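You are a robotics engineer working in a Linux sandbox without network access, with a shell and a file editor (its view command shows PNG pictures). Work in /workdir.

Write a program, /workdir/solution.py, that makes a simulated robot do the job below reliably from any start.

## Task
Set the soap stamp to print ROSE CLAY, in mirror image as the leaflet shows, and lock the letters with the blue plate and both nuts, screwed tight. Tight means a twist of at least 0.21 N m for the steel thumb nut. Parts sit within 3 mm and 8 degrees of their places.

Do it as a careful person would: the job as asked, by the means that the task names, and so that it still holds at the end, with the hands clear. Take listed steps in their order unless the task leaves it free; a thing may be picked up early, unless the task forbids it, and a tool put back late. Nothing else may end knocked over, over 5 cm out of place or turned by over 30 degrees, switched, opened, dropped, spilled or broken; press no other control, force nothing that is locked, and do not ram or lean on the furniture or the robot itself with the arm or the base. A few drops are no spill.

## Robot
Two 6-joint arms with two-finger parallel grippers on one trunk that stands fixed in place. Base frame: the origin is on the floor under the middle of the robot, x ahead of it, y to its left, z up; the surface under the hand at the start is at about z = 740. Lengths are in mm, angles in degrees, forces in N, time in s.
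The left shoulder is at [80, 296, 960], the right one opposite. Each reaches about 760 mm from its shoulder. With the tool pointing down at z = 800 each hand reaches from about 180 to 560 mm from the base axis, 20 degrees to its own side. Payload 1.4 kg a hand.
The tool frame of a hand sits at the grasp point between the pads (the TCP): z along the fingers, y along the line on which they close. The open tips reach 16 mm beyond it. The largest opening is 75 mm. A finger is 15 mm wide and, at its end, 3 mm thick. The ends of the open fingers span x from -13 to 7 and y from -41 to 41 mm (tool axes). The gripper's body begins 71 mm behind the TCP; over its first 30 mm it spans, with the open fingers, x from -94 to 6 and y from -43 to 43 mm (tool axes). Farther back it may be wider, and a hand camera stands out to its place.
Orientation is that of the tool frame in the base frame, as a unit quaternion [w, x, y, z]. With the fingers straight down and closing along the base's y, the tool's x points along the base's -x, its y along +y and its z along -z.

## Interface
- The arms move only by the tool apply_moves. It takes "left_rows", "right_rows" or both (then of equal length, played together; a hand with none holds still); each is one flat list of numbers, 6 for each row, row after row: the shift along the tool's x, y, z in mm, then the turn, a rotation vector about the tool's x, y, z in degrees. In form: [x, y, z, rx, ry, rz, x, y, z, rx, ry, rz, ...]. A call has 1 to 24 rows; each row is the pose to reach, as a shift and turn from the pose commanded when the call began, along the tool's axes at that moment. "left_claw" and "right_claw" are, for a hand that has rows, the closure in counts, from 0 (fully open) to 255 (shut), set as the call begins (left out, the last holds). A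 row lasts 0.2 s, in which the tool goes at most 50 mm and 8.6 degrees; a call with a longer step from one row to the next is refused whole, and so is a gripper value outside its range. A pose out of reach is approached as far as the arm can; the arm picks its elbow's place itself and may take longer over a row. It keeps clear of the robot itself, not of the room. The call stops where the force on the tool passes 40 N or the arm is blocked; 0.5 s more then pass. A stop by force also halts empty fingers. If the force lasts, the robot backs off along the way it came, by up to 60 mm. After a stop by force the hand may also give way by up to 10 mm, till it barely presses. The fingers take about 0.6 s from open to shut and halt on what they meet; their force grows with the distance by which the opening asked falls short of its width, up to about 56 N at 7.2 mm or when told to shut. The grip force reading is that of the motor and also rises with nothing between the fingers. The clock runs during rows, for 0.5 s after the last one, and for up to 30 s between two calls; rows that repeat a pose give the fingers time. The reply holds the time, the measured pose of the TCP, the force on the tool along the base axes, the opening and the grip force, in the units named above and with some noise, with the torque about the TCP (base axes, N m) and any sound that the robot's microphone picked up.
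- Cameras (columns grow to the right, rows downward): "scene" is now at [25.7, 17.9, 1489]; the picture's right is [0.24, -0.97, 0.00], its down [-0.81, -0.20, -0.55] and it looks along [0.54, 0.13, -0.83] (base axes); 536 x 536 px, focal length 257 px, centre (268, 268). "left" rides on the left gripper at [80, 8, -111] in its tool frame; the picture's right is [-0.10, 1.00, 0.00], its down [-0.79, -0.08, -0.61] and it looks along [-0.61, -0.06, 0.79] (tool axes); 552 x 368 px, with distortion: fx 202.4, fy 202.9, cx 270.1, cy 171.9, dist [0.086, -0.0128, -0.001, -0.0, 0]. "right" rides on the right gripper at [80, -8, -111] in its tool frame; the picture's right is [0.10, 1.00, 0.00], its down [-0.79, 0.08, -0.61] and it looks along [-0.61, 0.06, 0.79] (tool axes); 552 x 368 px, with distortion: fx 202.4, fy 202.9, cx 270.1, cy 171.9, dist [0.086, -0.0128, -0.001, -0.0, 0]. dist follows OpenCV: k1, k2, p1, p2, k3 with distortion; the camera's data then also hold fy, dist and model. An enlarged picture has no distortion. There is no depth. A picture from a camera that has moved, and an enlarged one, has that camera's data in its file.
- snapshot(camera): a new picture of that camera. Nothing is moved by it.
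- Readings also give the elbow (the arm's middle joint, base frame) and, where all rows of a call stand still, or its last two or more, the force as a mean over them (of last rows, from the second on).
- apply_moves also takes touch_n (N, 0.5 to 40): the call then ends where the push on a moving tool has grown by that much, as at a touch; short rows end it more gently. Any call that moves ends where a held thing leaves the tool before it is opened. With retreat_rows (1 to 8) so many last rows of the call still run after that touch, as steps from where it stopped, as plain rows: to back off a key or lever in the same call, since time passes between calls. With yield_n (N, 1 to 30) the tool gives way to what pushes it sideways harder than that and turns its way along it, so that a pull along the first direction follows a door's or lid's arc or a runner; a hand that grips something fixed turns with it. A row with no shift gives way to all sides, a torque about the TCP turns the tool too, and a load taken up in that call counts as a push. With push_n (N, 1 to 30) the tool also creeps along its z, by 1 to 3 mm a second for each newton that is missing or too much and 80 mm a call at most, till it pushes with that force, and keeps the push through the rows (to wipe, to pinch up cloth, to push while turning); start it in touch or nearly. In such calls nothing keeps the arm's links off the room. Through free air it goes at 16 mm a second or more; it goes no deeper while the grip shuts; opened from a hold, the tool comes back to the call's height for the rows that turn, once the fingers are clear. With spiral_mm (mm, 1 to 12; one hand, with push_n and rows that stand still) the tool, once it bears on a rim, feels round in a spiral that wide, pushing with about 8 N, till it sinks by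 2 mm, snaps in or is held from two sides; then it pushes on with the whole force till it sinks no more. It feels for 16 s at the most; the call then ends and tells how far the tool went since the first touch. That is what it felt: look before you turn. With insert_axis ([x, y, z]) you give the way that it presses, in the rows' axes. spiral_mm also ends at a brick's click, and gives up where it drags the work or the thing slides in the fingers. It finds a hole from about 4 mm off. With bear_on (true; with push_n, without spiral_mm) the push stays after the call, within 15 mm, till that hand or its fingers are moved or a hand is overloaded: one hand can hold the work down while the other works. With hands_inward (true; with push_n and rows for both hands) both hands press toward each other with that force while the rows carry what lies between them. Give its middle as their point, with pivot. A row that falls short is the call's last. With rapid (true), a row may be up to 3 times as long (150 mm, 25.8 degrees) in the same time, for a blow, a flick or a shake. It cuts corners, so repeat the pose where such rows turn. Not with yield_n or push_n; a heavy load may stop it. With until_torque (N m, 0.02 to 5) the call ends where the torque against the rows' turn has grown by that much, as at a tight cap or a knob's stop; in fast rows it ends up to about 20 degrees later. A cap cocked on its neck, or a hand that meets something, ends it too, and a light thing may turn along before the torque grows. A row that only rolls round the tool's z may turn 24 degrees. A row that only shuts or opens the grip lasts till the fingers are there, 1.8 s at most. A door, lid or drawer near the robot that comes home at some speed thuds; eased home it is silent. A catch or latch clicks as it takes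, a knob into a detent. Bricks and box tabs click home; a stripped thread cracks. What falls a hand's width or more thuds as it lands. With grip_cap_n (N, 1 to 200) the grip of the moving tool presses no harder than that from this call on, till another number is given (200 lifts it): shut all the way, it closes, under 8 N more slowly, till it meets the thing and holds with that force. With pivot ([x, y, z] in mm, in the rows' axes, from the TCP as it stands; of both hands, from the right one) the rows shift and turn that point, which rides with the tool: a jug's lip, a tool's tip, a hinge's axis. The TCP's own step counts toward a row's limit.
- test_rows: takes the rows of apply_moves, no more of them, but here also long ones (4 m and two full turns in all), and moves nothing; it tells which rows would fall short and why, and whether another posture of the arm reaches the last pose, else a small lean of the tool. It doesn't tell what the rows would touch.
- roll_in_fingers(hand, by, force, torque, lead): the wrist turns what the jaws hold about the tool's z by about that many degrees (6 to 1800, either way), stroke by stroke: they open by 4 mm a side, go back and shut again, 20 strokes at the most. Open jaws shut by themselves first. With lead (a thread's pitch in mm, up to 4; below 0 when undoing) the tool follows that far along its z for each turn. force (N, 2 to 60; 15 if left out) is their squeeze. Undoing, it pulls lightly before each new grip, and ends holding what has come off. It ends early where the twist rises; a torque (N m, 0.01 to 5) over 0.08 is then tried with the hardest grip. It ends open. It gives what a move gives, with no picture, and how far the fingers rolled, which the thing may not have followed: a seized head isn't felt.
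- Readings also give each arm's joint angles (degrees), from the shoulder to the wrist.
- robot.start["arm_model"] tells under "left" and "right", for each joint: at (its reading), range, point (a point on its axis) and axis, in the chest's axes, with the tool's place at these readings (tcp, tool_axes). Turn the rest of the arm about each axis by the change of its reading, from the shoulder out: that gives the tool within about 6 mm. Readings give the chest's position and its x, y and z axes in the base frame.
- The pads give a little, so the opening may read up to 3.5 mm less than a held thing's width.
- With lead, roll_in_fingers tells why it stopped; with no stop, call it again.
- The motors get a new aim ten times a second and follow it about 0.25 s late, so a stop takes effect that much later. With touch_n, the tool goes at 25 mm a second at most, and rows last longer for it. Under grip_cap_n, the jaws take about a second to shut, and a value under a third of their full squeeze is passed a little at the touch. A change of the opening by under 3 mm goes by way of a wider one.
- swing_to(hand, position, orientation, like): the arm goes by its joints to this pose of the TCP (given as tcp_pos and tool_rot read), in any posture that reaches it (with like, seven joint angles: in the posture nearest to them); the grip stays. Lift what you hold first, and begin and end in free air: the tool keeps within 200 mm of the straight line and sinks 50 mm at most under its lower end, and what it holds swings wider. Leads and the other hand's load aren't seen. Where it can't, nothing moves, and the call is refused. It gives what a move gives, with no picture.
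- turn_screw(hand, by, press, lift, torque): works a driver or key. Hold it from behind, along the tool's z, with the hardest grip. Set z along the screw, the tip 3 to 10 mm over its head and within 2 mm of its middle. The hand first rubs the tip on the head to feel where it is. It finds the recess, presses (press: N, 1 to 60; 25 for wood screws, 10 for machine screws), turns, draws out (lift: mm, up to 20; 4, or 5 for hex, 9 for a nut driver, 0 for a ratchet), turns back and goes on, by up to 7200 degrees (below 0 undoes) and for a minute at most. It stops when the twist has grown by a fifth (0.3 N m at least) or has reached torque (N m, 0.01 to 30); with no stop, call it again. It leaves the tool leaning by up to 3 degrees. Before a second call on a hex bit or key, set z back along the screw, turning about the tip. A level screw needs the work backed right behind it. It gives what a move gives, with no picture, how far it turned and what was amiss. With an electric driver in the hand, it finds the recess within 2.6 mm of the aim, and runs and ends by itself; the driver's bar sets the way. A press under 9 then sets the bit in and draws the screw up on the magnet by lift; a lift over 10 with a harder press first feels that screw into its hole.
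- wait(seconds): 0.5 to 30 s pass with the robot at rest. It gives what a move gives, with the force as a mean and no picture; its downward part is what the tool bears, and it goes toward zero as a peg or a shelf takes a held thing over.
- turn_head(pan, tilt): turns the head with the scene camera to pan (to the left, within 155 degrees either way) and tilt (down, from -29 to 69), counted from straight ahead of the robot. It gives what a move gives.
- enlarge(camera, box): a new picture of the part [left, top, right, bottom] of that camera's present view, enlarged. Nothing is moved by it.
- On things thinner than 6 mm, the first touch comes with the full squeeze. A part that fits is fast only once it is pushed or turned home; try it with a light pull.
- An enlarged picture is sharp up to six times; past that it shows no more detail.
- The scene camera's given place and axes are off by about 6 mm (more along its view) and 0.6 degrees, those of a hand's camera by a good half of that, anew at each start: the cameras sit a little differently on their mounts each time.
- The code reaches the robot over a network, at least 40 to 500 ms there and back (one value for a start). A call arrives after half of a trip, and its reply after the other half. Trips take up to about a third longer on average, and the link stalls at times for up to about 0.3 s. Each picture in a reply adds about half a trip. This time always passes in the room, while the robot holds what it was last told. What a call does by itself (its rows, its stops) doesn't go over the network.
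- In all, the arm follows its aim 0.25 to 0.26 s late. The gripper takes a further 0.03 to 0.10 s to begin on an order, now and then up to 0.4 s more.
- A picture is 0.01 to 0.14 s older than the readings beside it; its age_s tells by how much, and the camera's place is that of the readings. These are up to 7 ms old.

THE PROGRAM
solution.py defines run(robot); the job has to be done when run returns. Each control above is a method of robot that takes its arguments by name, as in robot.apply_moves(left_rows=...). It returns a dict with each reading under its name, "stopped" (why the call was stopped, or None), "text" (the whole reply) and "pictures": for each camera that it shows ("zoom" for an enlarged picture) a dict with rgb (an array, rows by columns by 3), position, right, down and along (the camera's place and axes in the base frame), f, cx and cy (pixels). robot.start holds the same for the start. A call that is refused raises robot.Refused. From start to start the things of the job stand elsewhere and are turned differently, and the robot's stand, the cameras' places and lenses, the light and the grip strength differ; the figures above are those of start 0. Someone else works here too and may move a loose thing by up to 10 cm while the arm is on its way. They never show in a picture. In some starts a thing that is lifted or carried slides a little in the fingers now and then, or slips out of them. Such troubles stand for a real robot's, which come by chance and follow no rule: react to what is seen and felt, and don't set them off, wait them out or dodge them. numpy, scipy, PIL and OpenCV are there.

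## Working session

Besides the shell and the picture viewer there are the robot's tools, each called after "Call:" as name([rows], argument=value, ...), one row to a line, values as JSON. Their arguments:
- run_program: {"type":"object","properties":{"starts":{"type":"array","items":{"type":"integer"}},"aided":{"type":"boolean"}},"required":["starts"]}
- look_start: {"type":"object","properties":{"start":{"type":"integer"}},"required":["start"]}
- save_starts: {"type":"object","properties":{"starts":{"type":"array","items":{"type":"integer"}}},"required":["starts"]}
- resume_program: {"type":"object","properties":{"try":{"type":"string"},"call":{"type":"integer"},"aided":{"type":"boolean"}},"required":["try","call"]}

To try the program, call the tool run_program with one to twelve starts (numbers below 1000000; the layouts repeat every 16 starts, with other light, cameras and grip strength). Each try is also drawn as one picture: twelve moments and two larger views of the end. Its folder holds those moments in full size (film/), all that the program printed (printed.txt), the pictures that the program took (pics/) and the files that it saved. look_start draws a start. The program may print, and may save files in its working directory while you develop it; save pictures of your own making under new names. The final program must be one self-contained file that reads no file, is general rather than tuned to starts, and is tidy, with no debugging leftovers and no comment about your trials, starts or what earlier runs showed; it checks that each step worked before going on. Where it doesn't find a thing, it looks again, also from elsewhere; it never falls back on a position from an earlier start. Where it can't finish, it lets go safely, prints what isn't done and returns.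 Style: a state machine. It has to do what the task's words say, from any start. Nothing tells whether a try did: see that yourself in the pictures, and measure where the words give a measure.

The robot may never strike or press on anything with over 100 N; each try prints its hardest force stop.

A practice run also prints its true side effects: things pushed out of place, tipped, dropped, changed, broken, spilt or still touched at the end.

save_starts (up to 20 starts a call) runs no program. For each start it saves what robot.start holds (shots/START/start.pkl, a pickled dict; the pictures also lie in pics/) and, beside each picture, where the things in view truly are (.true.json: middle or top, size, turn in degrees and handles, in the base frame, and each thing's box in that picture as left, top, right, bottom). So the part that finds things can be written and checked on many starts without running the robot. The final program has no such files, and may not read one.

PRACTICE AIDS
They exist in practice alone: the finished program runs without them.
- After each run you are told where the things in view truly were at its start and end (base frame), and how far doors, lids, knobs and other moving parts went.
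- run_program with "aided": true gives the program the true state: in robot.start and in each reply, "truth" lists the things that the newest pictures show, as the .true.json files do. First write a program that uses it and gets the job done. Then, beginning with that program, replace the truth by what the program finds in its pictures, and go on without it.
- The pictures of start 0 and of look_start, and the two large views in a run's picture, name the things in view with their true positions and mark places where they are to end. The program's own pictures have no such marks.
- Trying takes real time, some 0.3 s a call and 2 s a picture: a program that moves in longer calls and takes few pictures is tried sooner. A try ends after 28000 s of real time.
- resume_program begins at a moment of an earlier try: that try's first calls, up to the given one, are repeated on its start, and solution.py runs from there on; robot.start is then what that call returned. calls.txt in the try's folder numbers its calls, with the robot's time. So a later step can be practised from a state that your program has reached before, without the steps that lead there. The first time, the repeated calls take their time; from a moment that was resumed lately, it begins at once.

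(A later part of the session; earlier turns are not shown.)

```bash
cd /workdir; cat src/d_arm.py
```

```text
# ---------------------------------------------------------------- kinematics

JOINT_LIMITS = np.array([[-148, 173], [-88, 118], [24, 175], [-88, 88], [2, 178], [-118, 118]], float)
UPPER_ARM, FOREARM, FOREARM_BEND = 264.0, np.hypot(245, 60), np.degrees(np.arctan2(60, 245))
WRIST_LINK, TCP_IN_WRIST = 74.0, np.array([44.0, 0.0, 166.3])
JOINT_STIFFNESS = np.array([80, 75, 75, 12, 11, 10])  # N m per radian


def forward(side, q):
    """The tool's pose at these joint angles; side is 1 for the left arm and -1 for the right one."""
    return (shift(60, 300 * side, 960) @ turn(Z, -side * q[0]) @ shift(x=20) @ turn(Y, q[1]) @ shift(z=UPPER_ARM)
            @ turn(Y, q[2] - 90) @ shift(245, 0, 60) @ turn(Y, q[3] + 90) @ shift(z=WRIST_LINK)
            @ turn(X, side * (90 - q[4])) @ turn(Z, -side * q[5]) @ shift(*TCP_IN_WRIST))


def joints_for(side, T):
    """Joint angles for a tool pose, or None where it lies too far away."""
    wrist = T[:3, 3] - T[:3, :3] @ TCP_IN_WRIST - (60, 300 * side, 960)
    azimuth = np.arctan2(wrist[1], wrist[0])
    out, across = np.array([np.cos(azimuth), np.sin(azimuth), 0]), np.array([-np.sin(azimuth), np.cos(azimuth), 0])
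    along = T[:3, 2]
    lean, pitch = np.arcsin(np.clip(along @ across, -1, 1)), np.arctan2(-along[2], along @ out)
    ahead, up = wrist @ out - WRIST_LINK * np.cos(pitch) - 20, wrist[2] + WRIST_LINK * np.sin(pitch)
    span = np.hypot(ahead, up)
    if not 20 < span < UPPER_ARM + FOREARM:
        return None
    shoulder = np.arctan2(ahead, up) - np.arccos((UPPER_ARM ** 2 + span ** 2 - FOREARM ** 2) / (2 * UPPER_ARM * span))
    elbow = np.arccos((span ** 2 - UPPER_ARM ** 2 - FOREARM ** 2) / (2 * UPPER_ARM * FOREARM)) + np.radians(FOREARM_BEND)
    unrolled = -(out * np.sin(pitch) + Z * np.cos(pitch))
    roll = np.arctan2(T[:3, 0] @ np.cross(along, unrolled), T[:3, 0] @ unrolled)
    return np.degrees([-side * azimuth, shoulder, elbow, pitch - shoulder - elbow + np.pi / 2,
                       np.pi / 2 + side * lean, -side * roll])


def joint_room(side, T):
    """How many degrees the nearest joint is from its end at this pose; below zero when out of reach."""
    q = joints_for(side, T)
    return -99.0 if q is None else min((q - JOINT_LIMITS[:, 0]).min(), (JOINT_LIMITS[:, 1] - q).min())


def pressing(side, T, force):
    """The aim at which the soft joints put this force on whatever keeps the tool at the pose."""
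    q = joints_for(side, T)
    if q is None:
        return T
    levers = np.array([forward(side, q + d)[:3, 3] - T[:3, 3] for d in 0.1 * np.eye(6)]) / 1000 / np.radians(0.1)
    return forward(side, q + np.degrees(levers @ force / JOINT_STIFFNESS))


def downward(yaw, tilt=0.0):
    """Fingers down, closing across the heading yaw, and leaning so that they point that way by tilt."""
    return turn(Z, yaw) @ turn(Y, 180 - tilt)


def between(A, B, share):
    step = twist(inv(A) @ B)
    return A @ untwist(step * share)


# ---------------------------------------------------------------- an arm

class Trouble(Exception):
    """A step did not go as it should."""


class Link:
    """The robot's controls together with the latest readings."""

    def __init__(self, robot):
        self.robot, self.readings = robot, robot.start
        START.append(robot.start)  # DEV

    def __call__(self, control, **arguments):
        reply = getattr(self.robot, control)(**arguments)
        LOG.append((control, arguments, reply))  # DEV
        if 'clock' in reply:
            self.readings = reply
        return reply


def camera_pose(picture):
    u, _, v = np.linalg.svd(np.c_[picture['right'], picture['down'], picture['along']])
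    return pose(picture['position'], u @ v)


def table_colour(picture):
    """The commonest bright, slightly warm colour of a picture."""
    rgb = np.asarray(picture['rgb'], np.float32)[::3, ::3].reshape(-1, 3)
    bright = rgb[rgb.sum(1) > 0.75 * np.percentile(rgb.sum(1), 75)]
    bright = bright[bright.max(1) < 250] if (bright.max(1) < 250).sum() > 50 else bright
    return np.median(bright / bright.mean(1, keepdims=True), 0) * np.median(bright.mean(1))


class Errors:
    """How far the tool truly lies from its reading: a Gaussian process over offsets of the joints, of the
    base and of the hand, and a rest that changes slowly from pose to pose."""

    REST = np.array([4, 4, 2.5, .2, .2, .2])

    def __init__(self, side):
        self.side, self.seen = side, []
        self.offsets, self.places, self.weights = np.zeros(24), np.zeros((0, 12)), np.zeros((0, 6))

    def features(self, T):
        wrist, shoulder = T[:3, 3] - T[:3, :3] @ TCP_IN_WRIST, np.array([60, 300 * self.side, 960])
        out = unit((wrist - shoulder) * (1, 1, 0))
        across = np.array([-out[1], out[0], 0])
        link = unit(T[:3, 2] - across * (T[:3, 2] @ across))
        axes = np.array([Z, across, across, across, np.cross(across, link), T[:3, 2]]) * np.c_[[.8, .8, .8, 2, 2, 2]]
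        hinges = np.array([shoulder, shoulder, shoulder + UPPER_ARM * Z, wrist - WRIST_LINK * link, wrist, wrist])
        columns = np.zeros((4, 6, 6))
        columns[0] = np.c_[np.radians(np.cross(axes, T[:3, 3] - hinges)), axes]
        for block, (frame, mm, degrees) in zip(columns[1:], ((np.eye(3), 5, .4), (T[:3, :3].T, 1.5, .5),
                                                             (np.array([out, across, Z]), 5, 1.5))):
            block[:3, :3], block[3:, 3:] = mm * frame, degrees * frame
        return columns.reshape(24, 6).T, np.r_[T[:3, 3] / 120, T[:3, :3].ravel() / 1.2]

    def add(self, reading, error, spread):
        self.seen = self.seen[-59:] + [(*self.features(reading), error, spread)]
        linear, self.places, errors, spreads = (np.array(column) for column in zip(*self.seen))
        linear, nearness = linear.reshape(-1, 24), np.exp(-.5 * norm(self.places[:, None] - self.places) ** 2)
        K = linear @ linear.T + np.kron(nearness, np.diag(self.REST)) + block_diag(*spreads)
        weights = np.linalg.solve(K, errors.ravel())
        self.offsets, self.weights = linear.T @ weights, weights.reshape(-1, 6)

    def at(self, reading):
        linear, place = self.features(reading)
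        return linear @ self.offsets + self.REST * (np.exp(-.5 * norm(self.places - place) ** 2) @ self.weights)


class Arm:
    """One arm. Its poses are true ones: the readings put right by what its camera has seen."""

    def __init__(self, link, name):
        self.link, self.name, self.side = link, name, 1 if name == 'left' else -1
        picture = link('snapshot', camera=name)['pictures'][name]
        self.lens = picture['f'], np.array([picture['cx'], picture['cy']]), np.array(picture['rgb'].shape[1::-1])
        self.mount = inv(self.reading) @ camera_pose(picture)
        self.white = table_colour(picture)
        self.aim, self.trust = self.reading, 3.0
        self.errors = Errors(self.side)
        self.parked_at, self.fingers_found = None, False

    def read(self, what):
        return self.link.readings[f'{self.name}_{what}']

    @property
    def reading(self):
        w, x, y, z = self.read('tool_rot')
        return pose(self.read('tcp_pos'), Rotation.from_quat([x, y, z, w]).as_matrix())

    @property
    def opening(self):
        return self.read('opening')

    @property
    def joints(self):
        return np.delete(self.read('joint angles'), 2)

    def true_pose(self, reading):
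        error = self.errors.at(reading)
        return pose(reading[:3, 3] + error[:3], turn(error[3:])[:3, :3] @ reading[:3, :3])

    def reading_for(self, T):
        reading = T
        for _ in range(2):
            error = self.errors.at(reading)
            reading = pose(T[:3, 3] - error[:3], turn(-error[3:])[:3, :3] @ T[:3, :3])
        return reading

    @property
    def tool(self):
        return self.true_pose(self.reading)

    def learn(self, fit, known, doubt):
        """A part seen at the fit's pose is known to lie elsewhere, give or take the doubt along its axes."""
        reading, tool = self.reading, known @ inv(fit.T) @ self.tool
        axes, lever = known[:3, :3], tool[:3, 3] - known[:3, 3]
        effect = np.block([[axes, np.radians(np.cross(axes.T, lever).T)], [np.zeros((3, 3)), axes]])
        spread = 4 * np.linalg.inv(fit.information + 1e-3 * np.eye(6)) + np.diag(np.square(doubt))
        say('   innovation', np.r_[tool[:3, 3] - self.tool[:3, 3], twist(tool @ inv(self.tool))[3:]])  # DEV
        self.errors.add(reading, np.r_[tool[:3, 3] - reading[:3, 3], twist(tool @ inv(reading))[3:]],
                        effect @ spread @ effect.T)

    def play(self, aims, opening=None, **options):
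        """Run through these aims (in terms of the readings), one row each or as many as the step needs."""
        degrees = 21.0 if options.get('rapid') else 8.2
        aims = [row for A, B in zip([self.aim] + aims, aims) for row in self.line(A, B, 48.0, degrees)]
        if opening is not None:
            options[f'{self.name}_claw'] = int(round(np.clip(255 * (1 - opening / 75), 0, 255)))
        self.parked_at = None
        for part in np.array_split(np.arange(len(aims)), -(-len(aims) // 24)):
            rows = [float(v) for i in part for v in twist(inv(self.aim) @ aims[i])]
            reply = self.link('apply_moves', **{f'{self.name}_rows': rows}, **options)
            self.aim = aims[part[-1]]
            trace(self, reply)  # DEV
            if 'out of reach' in reply['text']: say('REACH', reply['text'][reply['text'].index('out of reach'):][:130])  # DEV
            if reply['stopped'] or 'out of reach' in reply['text']:
                self.aim, self.trust = self.reading if reply['stopped'] else self.aim, 0.0
            if reply['stopped']:
                if 'until_torque' in options and 'torque' in reply['stopped']:
                    break
                raise Trouble(reply['stopped'])
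        return reply

    def settle(self):
        """A stop shifts the aim. It is found again as the mean of the places where the free tool comes to rest,
        of which those with the arm stretched out count less."""
        weight = 1.0 if self.joints[2] > 70 else 0.15
        self.trust += weight
        self.aim = between(self.aim, self.reading, weight / self.trust)

    def line(self, start, end, step=45.0, degrees=8.0):
        size = twist(inv(start) @ end)
        count = int(max(1, np.ceil(norm(size[:3]) / step), np.ceil(norm(size[3:]) / degrees)))
        return [between(start, end, (i + 1) / count) for i in range(count)]

    def raised(self, T, height):
        """The pose at no less than this height, drawn in toward the shoulder as far as the joints need."""
        T = shift(z=max(0.0, height - T[2, 3])) @ T
        inward = unit(((60, 300 * self.side, 0) - T[:3, 3]) * (1, 1, 0))
        drawn = [shift(*(inward * d)) @ T for d in range(0, 200, 3)]
        return next((P for P in drawn if joint_room(self.side, P) > 0.5), T)

    def arc(self, start, end, height):
        """Rows from one pose to another by way of the joints, no lower than this height."""
        a, b = joints_for(self.side, start), joints_for(self.side, end)
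        if a is None or b is None:
            return self.line(start, end)
        fine = [self.raised(forward(self.side, a + (b - a) * s), height) for s in np.linspace(0, 1, 61)]
        sizes = np.array([twist(inv(A) @ B) for A, B in zip(fine, fine[1:])])
        effort = np.r_[0, np.cumsum(np.maximum(norm(sizes[:, :3]) / 44, norm(sizes[:, 3:]) / 7.7) + 1e-6)]
        count = int(np.ceil(effort[-1]))
        at = np.interp(np.arange(1, count) * effort[-1] / count, effort, np.arange(61))
        return [between(fine[int(i)], fine[int(i) + 1], i % 1) for i in at] + [end]

    def travel(self, T, height, rest=2, **options):
        """Up to this height, across and down to the pose."""
        end = self.reading_for(T)
        above = [self.raised(P, height) for P in (self.aim, end)]
        aims = [above[0]] * 2 * bool(above[0][2, 3] > self.aim[2, 3] + 1) + self.arc(above[0], above[1], height)
        if above[1][2, 3] > end[2, 3] + 1:
            aims += [above[1], end]
        self.play(aims + [end] * rest, **options)
        self.settle()
        if norm(self.reading[:3, 3] - end[:3, 3]) > 20:
            self.play([end] * 3)
        if norm(self.reading[:3, 3] - end[:3, 3]) > 20:
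            self.trust = 0.0
            raise Trouble('the hand does not get there')

    @property
    def lag(self):
        """How far the aim lies beyond where the tool has come to rest."""
        return (self.aim[:3, 3] - self.reading[:3, 3]).clip(-6, 6)

    def descend(self, T, tolerance=2.2):
        """Across and straight down to the pose, making up for the lag; how far off the tool ends."""
        end = self.reading_for(T)
        for attempt in range(3):
            goal = shift(*self.lag) @ end
            above = self.raised(goal, self.aim[2, 3])
            aims = [self.aim] + [above] * 2 * (attempt == 0)
            self.play(aims[1:] + self.line(aims[-1], goal, 12) + [goal])
            if norm(self.reading[:3, 3] - end[:3, 3]) < tolerance:
                break
        return norm(self.reading[:3, 3] - end[:3, 3])

    def touch_down(self):
        """Sink until the tool bears on something, as it shows by staying behind."""
        for _ in range(3):
            high = self.reading
            self.play([shift(z=-down) @ self.aim for down in (3, 6, 9, 9)])
            if self.reading[2, 3] > self.aim[2, 3] + 5 and self.reading[2, 3] > high[2, 3] - 5:
                break

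    def rise(self, height, opening=None, **options):
        """Set the jaws, if told to, and then go straight up to this height."""
        low, high = self.raised(self.aim, min(height, self.aim[2, 3] + 20)), self.raised(self.aim, height)
        wait = [self.aim] * (0 if opening is None else 3)
        self.play(wait + self.line(self.aim, low, 10) + [high, high], opening, **options)
        self.settle()

    def slacken(self):
        """Stop pushing."""
        if norm(self.reading[:3, 3] - self.aim[:3, 3]) > 5:
            self.play([self.reading] * 2)

    def look(self, points, margin=8, hide_fingers=True):
        """An enlarged picture of the place where these points lie."""
        f, centre, size = self.lens
        seen = carry(inv(self.tool @ self.mount), points)
        pixels = f * seen[:, :2] / np.maximum(seen[:, 2:], 30) + centre
        low, high = np.maximum(pixels.min(0) - margin, 0), np.minimum(pixels.max(0) + margin, size)
        half = np.clip(((high - low) / size).max(), 1 / 6, 0.9) * size / 2
        middle = np.clip((low + high) / 2, half, size - half)
        box = [int(v) for v in np.r_[middle - half, middle + half].round()]
        picture = self.link('enlarge', camera=self.name, box=box)['pictures']['zoom']
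        view = View(picture, self.tool @ self.mount, self.white)
        for hull in finger_hulls(self.opening) if hide_fingers else []:
            view.hide(carry(self.tool, hull))
        return view

    def find_fingers(self):
        """Put right where the camera sits on the hand, by its picture of the open fingers."""
        shape, tool = finger_shape(self.opening), self.tool
        view = self.look(carry(tool, shape.at), 14, hide_fingers=False)
        sight = self.mount[:3, 2]
        found = search_edges(view, shape, [tool @ shift(*(sight * d)) for d in range(-10, 7, 2)], 45)
        fit = fit_edges([view], shape, found[0][1], [8, 8, 8, .05, .05, .05], prior=tool)
        say('fingers', self.name, twist(inv(tool) @ fit.T), fit.support)  # DEV
        if fit.support > 0.6:
            self.mount, self.fingers_found = inv(fit.T) @ view.camera, True
```

```bash
cd /workdir; cat src/e_find.py src/g_stock.py
```

```text
# ---------------------------------------------------------------- letters

def bow(x, y, half_x, half_y, start, end):
    a = np.radians(np.linspace(start, end, 14))
    return list(zip(x + half_x * np.cos(a), y + half_y * np.sin(a)))


STEM = [(3.7, -4.6), (3.7, 4.6)]
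STROKES = {  # as they look from above: mirrored
    'R': [STEM + bow(-1.2, 2.3, 2.5, 2.3, 90, 270) + [(3.7, 0)], [(0, 0), (-3.6, -4.6)]],
    'O': [bow(0, 0, 3.7, 4.6, 0, 180) + bow(0, 0, 3.7, 4.6, 180, 360)],
    'S': [bow(0, 2.3, 3.7, 2.3, 150, -90) + bow(0, -2.3, 3.7, 2.3, 90, 330)],
    'E': [[(-3.5, -4.6)] + STEM + [(-3.5, 4.6)], [(3.7, 0), (-2, 0)]],
    'C': [bow(0, 0, 3.7, 4.6, -138, 138)],
    'L': [[(-3.5, -4.6)] + STEM],
    'A': [[(-3.7, -4.6), (0, 4.6), (3.7, -4.6)], [(-2.4, -1.5), (2.4, -1.5)]],
    'Y': [[(-3.7, 4.6), (0, 0), (3.7, 4.6)], [(0, 0), (0, -4.6)]],
    'K': [STEM, [(3.7, -.8), (-3.5, 4.6)], [(1.3, 1), (-3.5, -4.6)]],
    'T': [[(-3.7, 4.6), (3.7, 4.6)], [(0, 4.6), (0, -4.6)]]}


def read_letter(view, T, slack=1):
    """How well each letter, at each quarter turn, matches the top of a block within the slack of this pose."""
    scale, level = 4, (BLOCK_TOP + LETTER_TOP) / 2
    x, y = np.meshgrid(*[np.arange(-(6 + slack) * scale, (6 + slack) * scale + 1) / scale] * 2)
    seen = view.sample(view.project(carry(T, np.dstack([x, y, 0 * x + level])))).mean(2)
    seen = np.minimum(seen, np.percentile(seen[np.maximum(abs(x), abs(y)) <= 6], 85))
    sight = (inv(T) @ view.camera)[:3, 3] - level * Z
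    smear, blur = 0.85 * sight[:2] / max(sight[2], 0.4 * norm(sight)), max(0.8, 0.8 * scale * norm(sight) / view.f)
    scores = {}
    for (letter, strokes), quarter in itertools.product(STROKES.items(), range(4)):
        drawn = np.zeros((49, 49), np.float32)
        for stroke, side in itertools.product(strokes, (-1, 0, 1)):
            points = np.array(stroke) @ turn(Z, 90 * quarter)[:2, :2].T + side * smear
            cv2.polylines(drawn, [(16 * (points * scale + 24)).round().astype(np.int32)], False, 1, 8, shift=4)
        drawn = cv2.GaussianBlur(drawn, (0, 0), blur)
        scores[letter, quarter] = float(cv2.matchTemplate(seen, drawn, cv2.TM_CCOEFF_NORMED).max())
    return scores


def shows_letter(view, T, letter, slack=1, least=0.6):
    """Whether this letter, the right way round, is on top of a block at this pose."""
    scores = read_letter(view, T, slack)
    say('   letter', letter, scores[letter, 0], max(scores, key=scores.get), max(scores.values()), 'brass')  # DEV
    return scores[letter, 0] > max(least, max(scores.values()) - 0.07)


def pale_strokes(view, T, letter):
    """Whether the letter's strokes have the colour of type, and not that of the holder."""
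    strokes = [np.linspace(stroke[:-1], stroke[1:], 4).reshape(-1, 2) for stroke in STROKES[letter]]
    r, g, b = view.sample(view.project(carry(T, [(*point, LETTER_TOP) for point in np.vstack(strokes)]))).mean(0)
    return r > b and g > 0.25


# ---------------------------------------------------------------- the table as a whole

AREA = np.array([[190.0, -450.0], [770.0, 620.0]])
FLAT = [8, 8, .3, .2, .2, 15]


def in_area(place):
    return bool(((place[:2] > AREA[0]) & (place[:2] < AREA[1])).all())


def overview(link):
    """One sharp picture of the table, put together from enlarged parts of the scene camera's view."""
    link('turn_head', pan=4, tilt=58)
    wide = link('snapshot', camera='scene')['pictures']['scene']
    f, low, size = 1400.0, np.array([-0.70, -0.26]), (1876, 924)

    def spread(picture, image):
        zoom = f / picture['f']
        offset = -low * f - 0.5 - zoom * (np.array([picture['cx'], picture['cy']]) - 0.5)
        return cv2.warpAffine(np.float32(image), np.c_[zoom * np.eye(2), offset], size)

    whole = spread(wide, wide['rgb'])
    for v, u in itertools.product((-0.07, 0.21), (-0.51, -0.19, 0.13, 0.45)):
        box = np.array([u - .19, v - .19, u + .19, v + .19]) * wide['f'] + [wide['cx'], wide['cy']] * 2
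        tile = link('enlarge', camera='scene', box=[int(b) for b in box.round()])['pictures']['zoom']
        rgb, share = spread(tile, tile['rgb']), np.zeros(tile['rgb'].shape[:2], np.float32)
        share[20:-20, 20:-20] = 1
        share = spread(tile, cv2.blur(share, (31, 31)))[..., None]
        inside = share[..., 0] > 0.99
        whole += share * (rgb * np.median((whole[inside][::9] + 1) / (rgb[inside][::9] + 1), 0) - whole)
    view = View(dict(rgb=whole, f=f, cx=-low[0] * f, cy=-low[1] * f), camera_pose(wide), 1.0)
    table = np.array([(x, y, TABLE) for x in range(280, 660, 10) for y in range(-300, 500, 10)])
    view.rgb /= np.median(view.sample(view.project(table)), 0)
    return view


def footprint(view, pixels, z):
    """The middle, length and heading of the smallest rectangle round these pixels, laid on this level."""
    middle, sides, angle = cv2.minAreaRect(np.float32(view.on_level(pixels, z)[:, :2]))
    return np.array(middle), max(sides), angle if sides[0] >= sides[1] else angle + 90


def best_fit(view, shape, guesses, reach, spread, keep=2):
    """Search from these guesses, as far as the reach (pixels), and fit; the best fit."""
    view = view.around(np.vstack([carry(T, shape.at) for T in guesses]), reach + 25)
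    found = search_edges(view, shape, guesses, reach, blur=max(1.0, min(3.0, reach / 20)))
    fits = [fit_edges([view], shape, T, spread, prior=resting(view, T, guess)) for _, T, guess in found[:keep]]
    return max(fits, key=lambda fit: fit.support, default=Fit(guesses[0], 0.0, 0, np.zeros((6, 6))))


def resting(view, T, like):
    """The pose moved along the line of sight until it is as high as the other one."""
    sight = T[:3, 3] - view.camera[:3, 3]
    return shift(*(sight * (like[2, 3] - T[2, 3]) / min(sight[2], -1.0))) @ T


def find_holder(view, guesses):
    guesses = [[T] for T in guesses]
    for pixels in blobs(view.coloured(RED), 150)[:6]:
        middle, length, heading = footprint(view, pixels, TABLE + HOLDER_TOP + 2)
        if 20 < length < 80 and in_area(middle):
            guesses += [[flat(*middle, TABLE, heading + half) @ shift(y=35)] for half in (0, 180)]
    fits = [best_fit(view, SHAPES[kind], g, 40, [8, 8, 10, .6, .6, 5]) for g in guesses for kind in ('holder', 'covered')]
    return max(fits, key=lambda fit: fit.support, default=None)


def find_plate(view):
    fits = []
    for pixels in blobs(view.coloured(BLUE), 3000)[:4]:
        middle, length, heading = footprint(view, pixels, TABLE + REST_TOP + PLATE_TOP)
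        if length > 120 and in_area(middle):
            guesses = [flat(*middle, TABLE + REST_TOP, heading + d) for d in (-4, 0, 4)]
            fits.append(best_fit(view, SHAPES['plate'], guesses, 30, [8, 8, 20, 2, 2, 5]))
    return max(fits, key=lambda fit: fit.support, default=None)


def find_blocks(view):
    """The poses of the blocks that stand on the table, with their letters' scores; they are then hidden."""
    found = []
    for _ in range(3):
        for pixels in blobs(view.coloured(BRASS), 200):
            middle = view.on_level(pixels, TABLE + 11).mean(0)
            if not in_area(middle) or len(pixels) > 9000:
                continue
            guesses = [flat(*middle[:2], TABLE, yaw) for yaw in range(0, 180, 15)]
            fit = best_fit(view, SHAPES['block'], guesses, 12 + len(pixels) / 100, FLAT, keep=3)
            scores = read_letter(view, fit.T)
            if fit.support > 0.45 and max(scores.values()) > 0.6:
                found.append((fit.T, scores))
                view.hide(carry(fit.T, corners((-9, -10, 0), (9, 10, LETTER_TOP))))
    return found


def find_nuts(view):
    """Fits of what looks like a nut on the table, the best first."""
    x, y = np.meshgrid(*(np.arange(*ends) for ends in AREA.T), indexing='ij')
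    at = view.project(np.dstack([x, y, 0 * x + TABLE + NUT_TOP]))
    plan = np.log(cv2.GaussianBlur(view.sample(at), (0, 0), 0.8) + 0.1)
    slopes, free = np.gradient(plan, axis=(0, 1)), view.shows(at)
    rings = np.zeros((2,) + x.shape, np.float32)
    for a in np.radians(np.arange(0, 360, 15)):
        across = free * norm(slopes[0] * np.cos(a) + slopes[1] * np.sin(a))
        for ring, radius in zip(rings, (13.7, 4.4)):
            ring += np.roll(across / (across + 0.12), [-round(radius * np.cos(a)), -round(radius * np.sin(a))], (0, 1))
    score, fits = rings.prod(0), []
    for _ in range(8):
        i, j = np.unravel_index(score.argmax(), score.shape)
        fit = fit_edges([view], SHAPES['nut'], shift(x[i, j], y[i, j], TABLE), [3, 3, .3, .2, .2, .01], reaches=(3, 2, 2))
        fits += [(score[i, j] * fit.support, fit)] if fit.support > 0.82 else []
        score[np.hypot(x - x[i, j], y - y[i, j]) < 20] = 0
    return [fit for _, fit in sorted(fits, key=lambda f: -f[0])]


# ---------------------------------------------------------------- taking stock

WORDS, SPARE_LETTERS, NUTS = 'ROSECLAY', 'KT', ('nut 1', 'nut 2')


def levelled(T, z):
    return flat(*T[:2, 3], z, yaw_of(T))


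def cover_up(view, part, grow=3):
    for solid in part.solids:
        view.hide(solid, grow)


def name_blocks(found, letters):
    """Give each block that was found the letter that suits the whole set best."""
    table = np.array([[max(scores[letter, q] for q in range(4)) for letter in letters] for _, scores in found])
    for i, k in zip(*linear_sum_assignment(-table.reshape(len(found), len(letters)))):
        (T, scores), letter = found[i], letters[k]
        if table[i, k] > max(0.6, max(scores.values()) - 0.12):
            yield Part(letter, 'block', T @ turn(Z, 90 * max(range(4), key=lambda q: scores[letter, q])))


def seated_nut(view, H, seat):
    """The pose of the nut on this stud, if there is one."""
    fits = [fit_edges([view], SHAPES['nut'], H @ seat @ shift(z=z), [.7, .7, 4, .2, .2, .01], reaches=(4, 3, 2, 2))
            for z in (0, 4, 8)]
    fit = max(fits, key=lambda fit: fit.support)
    face = view.project(carry(fit.T, [(9 * np.cos(a), 9 * np.sin(a), NUT_TOP) for a in np.arange(0, 6.2, .4)]))
    blue = view.sample(face, view.coloured(BLUE).astype(np.float32)).mean()
    say('   stud', seat[0, 3], fit.support, blue, twist(inv(H @ seat) @ fit.T)[:3])  # DEV
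    return fit.T if fit.support > 0.6 and blue < 0.3 else None


def plate_height(view, H):
    """How far the plate lies above the holder."""
    plate = fit_edges([view], SHAPES['plate'], H @ shift(z=HOLDER_TOP + 1), [1, 1, 3, .5, .5, .5], reaches=(4, 3, 2, 2))
    rim = fit_edges([view], SHAPES['rim'], H, [1, 1, 3, .2, .2, .2], reaches=(4, 3, 2, 2))
    say('   rim', rim.support, rim.count, twist(inv(H) @ rim.T), 'plate', plate.support, twist(inv(H) @ plate.T))  # DEV
    return (inv(rim.T) @ plate.T)[2, 3] - HOLDER_TOP


def take_stock(view, before, held):
    """All the parts that the picture shows, by name, but for the one that is held."""
    fit = find_holder(view, [before['holder'].T] if 'holder' in before else [])
    if fit is None or fit.support < 0.5:
        return {}
    view.camera = shift(z=TABLE - fit.T[2, 3]) @ view.camera
    H = levelled(fit.T, TABLE)
    parts = [Part('holder', 'holder', H)]

    fit = find_plate(view) if held != 'plate' else None
    if fit is not None and fit.support > 0.5:
        plate, off = Part('plate', 'plate', fit.T), inv(H) @ fit.T
        say('   plate', fit.support, twist(off))  # DEV
        if norm(off[:2, 3]) < 4 and abs(wrap(yaw_of(off), 180)) < 3 and off[2, 3] < HOLDER_TOP + 7:
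            plate.seat = seats(plate)[0]
            plate.T = H @ plate.seat
        elif tilt_of(fit.T) < 3 and fit.T[2, 3] < TABLE + REST_TOP + 8 and norm(off[:2, 3]) > 50:
            by_rest = 'rest' not in before or norm(before['rest'].place[:2] - fit.T[:2, 3]) < 25
            on_rest = by_rest and fit.T[2, 3] > TABLE + 3
            plate.T = levelled(resting(view, fit.T, shift(z=TABLE + REST_TOP * on_rest)), TABLE + REST_TOP * on_rest)
            if on_rest:
                before = {**before, 'rest': Part('rest', 'rest', shift(z=-REST_TOP) @ plate.T)}
        parts.append(plate)
    parts += [before['rest']] if 'rest' in before else []

    covered = any(p.kind == 'plate' and norm(p.place[:2] - H[:2, 3]) < 110 and p.place[2] > TABLE + 18 for p in parts)
    for letter in WORDS:
        block = Part(letter, 'block', H)
        block.seat = seats(block)[0]
        block.T = H @ block.seat
        known = covered and letter in before and before[letter].seat is not None
        if known or (letter != held and shows_letter(view, block.T, letter, slack=2) and pale_strokes(view, block.T, letter)):
            parts.append(block)

    nuts = [name for name in NUTS if name != held]
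    for seat in seats(Part('nut', 'nut', H)) if any(p.kind == 'plate' and p.seat is not None for p in parts) else []:
        T = seated_nut(view, H, seat)
        if T is not None and nuts:
            parts.append(Part(nuts.pop(0), 'nut', T, seat))

    for part in parts:
        cover_up(view, part)
    letters = [letter for letter in WORDS + SPARE_LETTERS if letter != held and all(p.name != letter for p in parts)]
    parts += name_blocks(find_blocks(view), letters)
    parts += [Part(name, 'nut', levelled(fit.T, TABLE)) for name, fit in zip(nuts, find_nuts(view))] if nuts else []
    return {part.name: part for part in parts}
```

```bash
cd /workdir; cat src/f_plan.py
```

```text
# ---------------------------------------------------------------- things and the room round them

SOLIDS = {'holder': [corners((-92, -38, 0), (92, 38, HOLDER_TOP + 2))]
          + [corners((x - 4, -4, 0), (x + 4, 4, STUD_TOP)) for x in (STUD_X, -STUD_X)],
          'rest': [corners((x - 6, -36, 0), (x + 6, 36, REST_TOP)) for x in (50, -50)],
          'block': [corners((-7, -9, 0), (7, 9, LETTER_TOP))],
          'plate': [corners((-88, -29, 0), (88, 29, PLATE_TOP))],
          'nut': [corners((-13, -13, 0), (13, 13, NUT_TOP))]}


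class Part:
    """A thing on the table. Once it is in its place on the holder, seat is its pose there."""

    def __init__(self, name, kind, T, seat=None):
        self.name, self.kind, self.T, self.seat = name, kind, T, seat

    @property
    def solids(self):
        return [carry(self.T, solid) for solid in SOLIDS[self.kind]]

    @property
    def corners(self):
        return np.vstack(self.solids)

    @property
    def place(self):
        return self.T[:3, 3]

    @property
    def upright(self):
        return tilt_of(self.T) < 25


class Obstacles:
    """Solids, each taken as an upright box that reaches down to the table."""

    def __init__(self, solids):
        boxes = [cv2.minAreaRect(np.float32(solid[:, :2])) for solid in solids]
        self.middles, self.halves = (np.array([box[i] for box in boxes]).reshape(-1, 2) / (i + 1) for i in (0, 1))
        self.axes = np.array([turn(Z, box[2])[:2, :2] for box in boxes]).reshape(-1, 2, 2)
        self.tops = np.array([solid[:, 2].max() for solid in solids])

    def gaps(self, points):
        """How near each box comes to each point."""
        local = (points[None, :, :2] - self.middles[:, None]) @ self.axes
        return np.maximum((np.abs(local) - self.halves[:, None]).max(2), points[:, 2] - self.tops[:, None])

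    def clearance(self, points, floor=0.0):
        return self.gaps(points)[self.tops > floor + 3].min(initial=99.0)


def grid(low, high, pitch):
    sides = [np.linspace(a, b, int(np.ceil(abs(b - a) / pitch)) + 1) for a, b in zip(low, high)]
    return np.array(list(itertools.product(*sides)))


@functools.lru_cache
def hand_points(opening):
    """Points on the fingers, the gripper's body and the camera, in the tool's frame."""
    depths, backs, widths = np.array(FINGER[::-1]).T
    points = [grid((-105, -43, -71), (6, 43, -71), 15), grid((-105, -43, -101), (-105, 43, -71), 15),
              grid((68, -32, -123), (92, 32, -99), 13)]
    for z, side in itertools.product((16, 11, 5, -2, -11, -22, -34, -46, -58), (1, -1)):
        inner, outer = opening / 2, opening / 2 + np.interp(z, depths, widths)
        points.append(grid((np.interp(z, depths, backs), side * inner, z), (7, side * outer, z), 12))
    return np.vstack(points)


def about(point, R):
    return shift(*point) @ R @ shift(*-np.asarray(point, float))


# ---------------------------------------------------------------- ways to hold a part

PAD = 11.0
Grip = collections.namedtuple('Grip', 'width openings heights offsets twists tilt')
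GRIPS = {'block': Grip(13.3, (36, 24), (23.5, 21), (0,), (0, 12, -12, 24, -24), 18),
         'nut': Grip(28.2, (50, 40), (11, 9), (0,), (0,), 10),
         'plate': Grip(57.5, (75,), (2, 2), (0, 25, -25, 68, -68), (0, 9, -9, 18, -18), 10)}
TILTS = (-32, -15, 0, 10, 20, 30, 40, 48, 56)
Grasp = collections.namedtuple('Grasp', 'cost tool hold opening')


def lowest(tool, opening=30):
    return carry(tool, hand_points(opening))[:, 2].min()


def grasps(part):
    """Ways to take a part: the tool's pose, and the part's pose in the tool once the jaws have squared it."""
    grip, T = GRIPS[part.kind], part.T
    floor = part.corners[:, 2].min() + 1.5
    if part.kind == 'plate':
        floor = max(floor - 4.5, TABLE - 1)
    turns = {'block': range(0, 360, 90), 'plate': (0, 180), 'nut': range(0, 360, 20)}[part.kind]
    for quarter, offset, tilt in itertools.product(turns, grip.offsets, TILTS):
        across, point = T[:3, :3] @ turn(Z, quarter)[:3, 1], carry(T, (offset, 0, grip.heights[not part.upright]))
        if abs(across[2]) > 0.35 or (part.upright and tilt < 0):
            continue
        tool = shift(*point) @ downward(np.degrees(np.arctan2(-across[0], across[1])), tilt) @ shift(z=-PAD)
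        raised = max(0.0, floor - lowest(tool))
        if raised > 7:
            continue
        tool = shift(z=raised) @ tool
        squared = about(point, turn(np.cross(across, tool[:3, 1]), np.degrees(1))) @ T
        hold = inv(tool) @ squared @ turn(Z, quarter if part.kind == 'nut' else 0)
        for twisted, opening in itertools.product(grip.twists, grip.openings):
            cost = (abs(tilt - grip.tilt) / 25 + (twisted / 16) ** 2 + abs(offset) / 40
                    + 1.5 * (opening != grip.openings[0]))
            yield Grasp(cost, about(point, turn(Z, twisted)) @ tool, hold, opening)


def tilt_in(hold):
    """The tool's tilt when the part that it holds stands upright."""
    return np.degrees(np.arctan2(-hold[0, 2], -hold[2, 2]))


def standing(hold, T):
    """The tool's pose that stands the held part at this pose, or so near upright that it rights itself."""
    tool, lean = T @ inv(hold), np.clip(tilt_in(hold), -32, 52) - tilt_in(hold)
    if abs(lean) > 20:
        return None
    edge = T[:3, 3] - 8 * np.sign(lean) * np.cross(tool[:3, 1], Z)
    return about(edge, turn(tool[:3, 1], -lean)) @ tool


# ---------------------------------------------------------------- ways into the holder
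# A way is a row of steps in the holder's frame, from where the part hovers to where it is pressed home.
# Each step is a pose of the part and the force with which it is to press there.

Step = collections.namedtuple('Step', 'pose force')


def seats(part):
    if part.kind == 'nut':
        return [shift(x, 0, HOLDER_TOP + PLATE_TOP) for x in (STUD_X, -STUD_X)]
    if part.kind == 'plate':
        return [flat(0, 0, HOLDER_TOP, half) for half in (0, 180)]
    halves = (0, 180) if part.name in 'OS' else (0,)
    return [flat(*POCKETS[part.name], HOLDER_TOP - POCKET_DEPTH, half) for half in halves]


def block_way(seat, toward):
    """One corner of the foot dips into the pocket and is pushed into the pocket's corner; then the block
    is righted and sinks."""
    toward = np.array(toward)
    keys = [  # lean, shift toward that corner in x and y, height over the rim, sideways and downward force
        (1, 0, -7, 8, 0, 0), (1, -5.5, -7, 7, 0, 0), (1, -5.5, -7, 4, 0, 0), (1, -5.5, -7, 1, 0, 0),
        (1, -5.5, -7, -1, 0, 2), (1, -5.5, -7, -1.5, 0, 4), (1, -4, -5, -2, 0.5, 5), (1, -2, -2.5, -2.5, 1.2, 5),
        (1, 0, 0, -3, 2, 5), (1, 0, 0, -3.5, 3.3, 5), (1, 0, 0, -4, 4.5, 5), (1, 0, 0, -4, 4.5, 5),
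        (.75, 0, 0, -4.5, 4.5, 6), (.5, 0, 0, -5, 4, 6), (.25, 0, 0, -6, 3.5, 7), (0, 0, 0, -7, 2.5, 7),
        (-.2, 0, 0, -8, 1, 8), (0, 0, 0, -10, -1, 7), (0, 0, 0, -11, 0, 6), (0, 0, 0, -11, 0, 6)]
    return [Step(shift(*(seat[:2, 3] + toward * (x, y)), HOLDER_TOP + z)
                 @ about(np.r_[toward * (7, 9), 0], turn((-11 * toward[1], 13 * toward[0], 0), lean))
                 @ pose(axes=seat[:3, :3]), np.r_[push * toward, -down]) for lean, x, y, z, push, down in keys]


def plate_way(seat, side):
    """One long bar goes down beside a row of letters; the plate slides along until the row is in its window,
    is drawn against it, and is then levelled and stirred down over the studs."""
    keys = [(22, 4, z, 0, 0, down) for z, down in ((50, 0), (45, 0), (40, 0), (37, 2), (36, 4), (36, 4))]
    keys += [(22, 4, 36, 5 * np.sin(a), 0, 4) for a in np.radians(np.arange(20, 361, 20))]
    keys += [(22, 2, 35, 0, -1.5, 4), (22, 0, 34, 0, -3.5, 4), (22, 0, 34, 0, -3.5, 4)]
    keys += [(max(0, 22 - 2 * i), 0, min(34, 40 - 0.8 * i), 3.5 * np.sin(0.9 * i), -3.5 * np.cos(0.9 * i), 6)
             for i in range(1, 20)] + [(0, 0, 24, 0, 0, 6)] * 2
    return [Step(shift(0, side * y, z) @ about((0, side * 24.5, 0), turn(X, -side * roll)) @ pose(axes=seat[:3, :3]),
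                 np.array([along, side * across, -down])) for roll, y, z, along, across, down in keys]


def nut_way(seat, start, sweep):
    """The nut is set on the stud's end, stirred until it finds it, and turned."""
    keys = [(0, 6, 0, 0, 0), (0, 3, 0, 0, 0), (0, 0, 0, 0, 1), (0, -1, 0, 0, 4), (0, -1, 0, 0, 4)]
    keys += [(0, -1, r * np.cos(0.7 * i), r * np.sin(0.7 * i), 4) for i, r in enumerate(np.linspace(1.2, 3.5, 20))]
    keys += [(a, -1, 0, 0, 5) for a in np.linspace(0, sweep, int(sweep / 7.5) + 2)]
    return [Step(flat(*seat[:2, 3], STUD_TOP + z, start - a), np.array([x, y, -down])) for a, z, x, y, down in keys]


HAND_CORNERS = np.vstack([corners((-105, -43, -101), (6, 43, -71)), corners((68, -32, -123), (92, 32, -99))])
TRUNK_FRONT = (180, 860)  # x and z within which no part of a hand can go


def distance(side, places):
    return norm(np.asarray(places)[..., :2] - (60, 300 * side))


def strain(arm, tool):
    """The cost of working at this pose: small where the joints have room, endless where they have not."""
    if joint_room(arm.side, tool) < -15:
        return np.inf
    reading = arm.reading_for(tool)
    if (carry(reading, HAND_CORNERS)[:, ::2] < TRUNK_FRONT).all(1).any():
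        return np.inf
    out = 8 * unit((reading[:3, 3] - (60, 300 * arm.side, 0)) * (1, 1, 0))
    room = min(joint_room(arm.side, shift(*(out + up * Z)) @ reading) for up in (0, 25))
    return np.inf if room < 1.5 else max(0.0, 20 - room) ** 2 / 150


def stroke(arm, axis, hold):
    """The heading at which a stroke on a nut at this place begins, and how far it can turn."""
    outward = np.degrees(np.arctan2(axis[1] - 300 * arm.side, axis[0] - 60))
    free = [a for a in range(0, 101, 20)
            if all(strain(arm, flat(*axis, outward + s * a) @ inv(hold)) < np.inf for s in (1, -1))]
    half = max((a for i, a in enumerate(free) if a == 20 * i), default=0)
    return outward + half, 2 * half


# ---------------------------------------------------------------- what to do with a part

Move = collections.namedtuple('Move', 'cost arm grasp spot')
Way = collections.namedtuple('Way', 'cost seat steps')
NOWHERE = Move(np.inf, None, None, None)


def cheapest(options, default=None):
    return min((option for option in options if option.cost < np.inf), key=lambda option: option.cost, default=default)


class Planner:
    """Plans for one part among the others. Tool poses at which something went wrong before cost more."""

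    def __init__(self, arms, part, parts, holder, setbacks=(), keep_free=()):
        self.arms, self.part, self.H, self.setbacks, self.keep_free = arms, part, holder, setbacks, keep_free
        self.others = [other for other in parts if other is not part]
        self.obstacles = Obstacles([solid for other in self.others for solid in other.solids])
        self.known_ways = {}

    def shunned(self, arm, tool):
        return 2.0 * sum(by is arm and norm(twist(inv(T) @ tool) / [30, 30, 30, 7, 7, 7]) < 1 for by, T in self.setbacks)

    def effort(self, arm, tool, opening, floor=TABLE):
        """The cost of having the open hand at this pose."""
        cost = strain(arm, tool)
        if cost < np.inf:
            gap = self.obstacles.clearance(carry(tool, hand_points(opening)), floor)
            cost += np.inf if gap < -2 else max(0.0, 10 - gap) ** 2 / 20 + self.shunned(arm, tool)
        return cost

    def ways(self, arm, hold):
        part, tilt = self.part, tilt_in(hold)
        taken = [other.seat[:3, 3] for other in self.others if other.seat is not None and other.kind == part.kind]
        if abs(hold[1, 1]) < 0.9 or not (5 if part.kind == 'block' else -8) < tilt < (43 if part.kind == 'plate' else 33):
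            return
        for seat in seats(part):
            if part.kind == 'block':
                for toward in itertools.product((1, -1), repeat=2):
                    crowded = any(norm(place - seat[:3, 3] - 19 * toward[0] * X) < 1 for place in taken)
                    yield 4.0 * crowded, seat, block_way(seat, toward)
            elif part.kind == 'plate':
                yield from ((abs(tilt) / 20, seat, plate_way(seat, side)) for side in (1, -1))
            elif not any(norm(place - seat[:3, 3]) < 1 for place in taken):
                start, sweep = stroke(arm, carry(self.H, seat[:3, 3] + 8 * Z), hold)
                if sweep >= 120:
                    yield (200 - sweep) / 40, seat, nut_way(seat, start - yaw_of(self.H), sweep)

    def way(self, arm, hold):
        """The best way for this arm to put the part in its place, held like that."""
        key = (arm.name,) + tuple(np.round(hold[:3].ravel(), 1))
        if key not in self.known_ways:
            options = []
            for cost, seat, steps in self.ways(arm, hold):
                first, last = (self.H @ step.pose @ inv(hold) for step in (steps[0], steps[-1]))
                options.append(Way(cost + max(strain(arm, first), strain(arm, last)) + self.shunned(arm, first), seat, steps))
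            self.known_ways[key] = cheapest(options, Way(np.inf, None, None))
        return self.known_ways[key]

    def picks(self):
        """The best way for each arm to come by each hold."""
        best, floor = {}, self.part.corners[:, 2].min()
        for grasp, arm in itertools.product(list(grasps(self.part)), self.arms):
            key = (arm.name,) + tuple(np.round(grasp.hold[:3].ravel(), 1))
            if grasp.cost < best.get(key, NOWHERE).cost:
                cost = grasp.cost + self.effort(arm, grasp.tool, grasp.opening, floor)
                best[key] = cheapest([best.get(key, NOWHERE), Move(cost, arm, grasp, None)], NOWHERE)
        return sorted((move for move in best.values() if move.arm), key=lambda move: move.cost)

    def direct(self, picks):
        return cheapest([move._replace(cost=move.cost + self.way(move.arm, move.grasp.hold).cost) for move in picks],
                        NOWHERE)

    def by_the_table(self, picks):
        """Where to stand the part so that it can then be taken to its place."""
        upright = Part(self.part.name, self.part.kind, shift(z=TABLE))
        finals = {(arm.name,) + tuple(np.round(grasp.hold[:3].ravel(), 1)):
                  Move(grasp.cost + self.way(arm, grasp.hold).cost, arm, grasp, None)
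                  for grasp in reversed(list(grasps(upright))) for arm in self.arms}
        finals, picks = ([move for arm in self.arms for move in sorted(
            (m for m in moves if m.arm is arm and m.cost < np.inf), key=lambda m: m.cost)[:6]]
            for moves in (finals.values(), [m for m in picks if standing(m.grasp.hold, np.eye(4)) is not None]))
        if not picks:
            return NOWHERE
        spots = grid((270, -420, TABLE), (540, 460, TABLE), 22)
        crowd = Obstacles([solid for other in self.others for solid in other.solids] + list(self.keep_free))
        room = crowd.gaps(spots - 99 * Z).min(0)
        awkward = sum(np.min([m.cost + (distance(m.arm.side, spots) - 420).clip(0) / 40 for m in moves], 0)
                      for moves in (picks, finals) if moves)
        awkward = awkward + (75 - room).clip(0) / 20 + (norm(spots - self.H[:3, 3]) + norm(spots - self.part.place)) / 500
        found = []
        for i in [i for i in awkward.argsort() if room[i] > 38][:60]:
            options = [self.through(flat(*spots[i], yaw), picks, finals, crowd) for yaw in range(0, 360, 30)]
            found += [move._replace(cost=move.cost + awkward[i] / 2) for move in options if move.arm]
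            if len(found) > 12:
                break
        return cheapest(found, NOWHERE)

    def through(self, T, picks, finals, crowd):
        body = carry(T, grid(*SOLIDS[self.part.kind][0][[0, -2]], 10))
        if crowd.clearance(body - 99 * Z) < 22 or body[:, 0].min() < AREA[0, 0] + 45:
            return NOWHERE
        after = 0.0
        if finals:
            after = min(m.cost + self.effort(m.arm, T @ inv(m.grasp.hold), m.grasp.opening) for m in finals)
        if after == np.inf:
            return NOWHERE
        headings = range(0, 360, 60) if self.part.kind == 'nut' else (0,)
        tools = [(m, T @ turn(Z, a), standing(m.grasp.hold, T @ turn(Z, a))) for m in picks for a in headings]
        return cheapest([m._replace(cost=m.cost + after + self.effort(m.arm, tool, m.grasp.opening), spot=spot)
                         for m, spot, tool in tools], NOWHERE)

    def best(self, picks):
        """Straight to its place where that goes well, else by way of a spot on the table."""
        direct = self.direct(picks)
        if direct.cost < 3.5:
            return direct
        detour = self.by_the_table(picks)
        return cheapest([direct, detour._replace(cost=detour.cost / 2 + 2.5)], NOWHERE)


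# ---------------------------------------------------------------- bringing the holder within reach

Drag = collections.namedtuple('Drag', 'cost arm tools poses blockers')
TRAIL, WORK_REACH = 115.0, 500.0


def overreach(H, reach):
    """By how much the pockets and the studs lie farther from the shoulders than this, at the worst."""
    pockets, studs = carry(H, corners((-29, -17, 0), (29, 17, 0))), carry(H, [(x, 0, 0) for x in (STUD_X, -STUD_X)])
    return max(min(distance(side, pockets).max() for side in (1, -1)),
               np.minimum(distance(1, studs), distance(-1, studs)).max()) - reach


def trailed(H, end, heading, length):
    """The holder's poses, 10 mm apart, while the stud at this end is drawn along a straight line."""
    stud, along, poses = carry(H, (end * STUD_X, 0, 0)), end * H[:3, 0], [H]
    step = 10 * turn(Z, heading)[:3, 0]
    for _ in range(int(length / 10)):
        stud, along = stud + step, unit(step + TRAIL * along)
        poses.append(flat(*(stud - STUD_X * along), np.degrees(np.arctan2(end * along[1], end * along[0]))))
    return poses


def plan_drag(arms, holder, parts, movable):
    """How to draw the holder nearer by a stud, and which of the movable parts are in the way."""
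    loose = [part for part in parts if part is not holder and part.seat is None]
    points = [np.vstack([grid(*solid[[0, -2]], 12) for solid in SOLIDS[part.kind]]) for part in loose]
    owner = np.repeat(np.arange(len(loose)), [len(p) for p in points])
    points = np.vstack([carry(part.T, p) for part, p in zip(loose, points)] + [np.zeros((0, 3))])
    options = []
    for end, heading in itertools.product((1, -1), range(0, 360, 12)):
        poses, blockers = trailed(holder.T, end, heading, 300), set()
        pushed = max(0.0, -end * holder.T[:3, 0] @ turn(Z, heading)[:3, 0])
        gaps = [(np.abs(carry(inv(P), points)[:, :2]) - (92, 38)).max(1) for P in poses]
        for i, P in enumerate(poses[1:], 1):
            blockers |= {loose[k] for k in owner[gaps[i] < np.minimum(gaps[0] - 0.5, 12 + 0.6 * i)]}
            if blockers - set(movable) or carry(P, SOLIDS['holder'][0])[:, 0].min() < AREA[0, 0] + 40 or pushed * i > 5:
                break
            handed = sum(min(distance(side, part.place) - 540, 1) > 0 or distance(side, P[:3, 3]) > WORK_REACH - 35
                         for part in movable for side in [max((1, -1), key=lambda s: -distance(s, part.place))])
            cost = (max(0.0, overreach(P, WORK_REACH - 25)) / 4 + max(0.0, overreach(P, WORK_REACH - 70)) / 50 + i / 12
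                    + abs(wrap(yaw_of(P) - yaw_of(holder.T))) / 60 + 2 * pushed + len(blockers) + 0.4 * handed)
            if overreach(P, 0) < overreach(holder.T, 0) - 15:
                options.append((cost, end, poses[:i + 1], sorted(blockers, key=lambda part: part.name)))
    for cost, end, poses, blockers in sorted(options, key=lambda option: option[0])[:200]:
        drags = []
        for arm, heading, tilt in itertools.product(arms, range(0, 360, 30), (10, 20, 30, 40)):
            hold = shift(end * STUD_X, 0, HOLDER_TOP + 8) @ downward(heading, tilt) @ shift(z=-PAD)
            tools = [P @ hold for P in poses]
            drags.append(Drag(tilt / 20 + max(strain(arm, tools[i]) for i in (0, len(tools) // 2, -1)), arm, tools,
                              poses, blockers))
        if cheapest(drags):
            return cheapest(drags)
    return None
```

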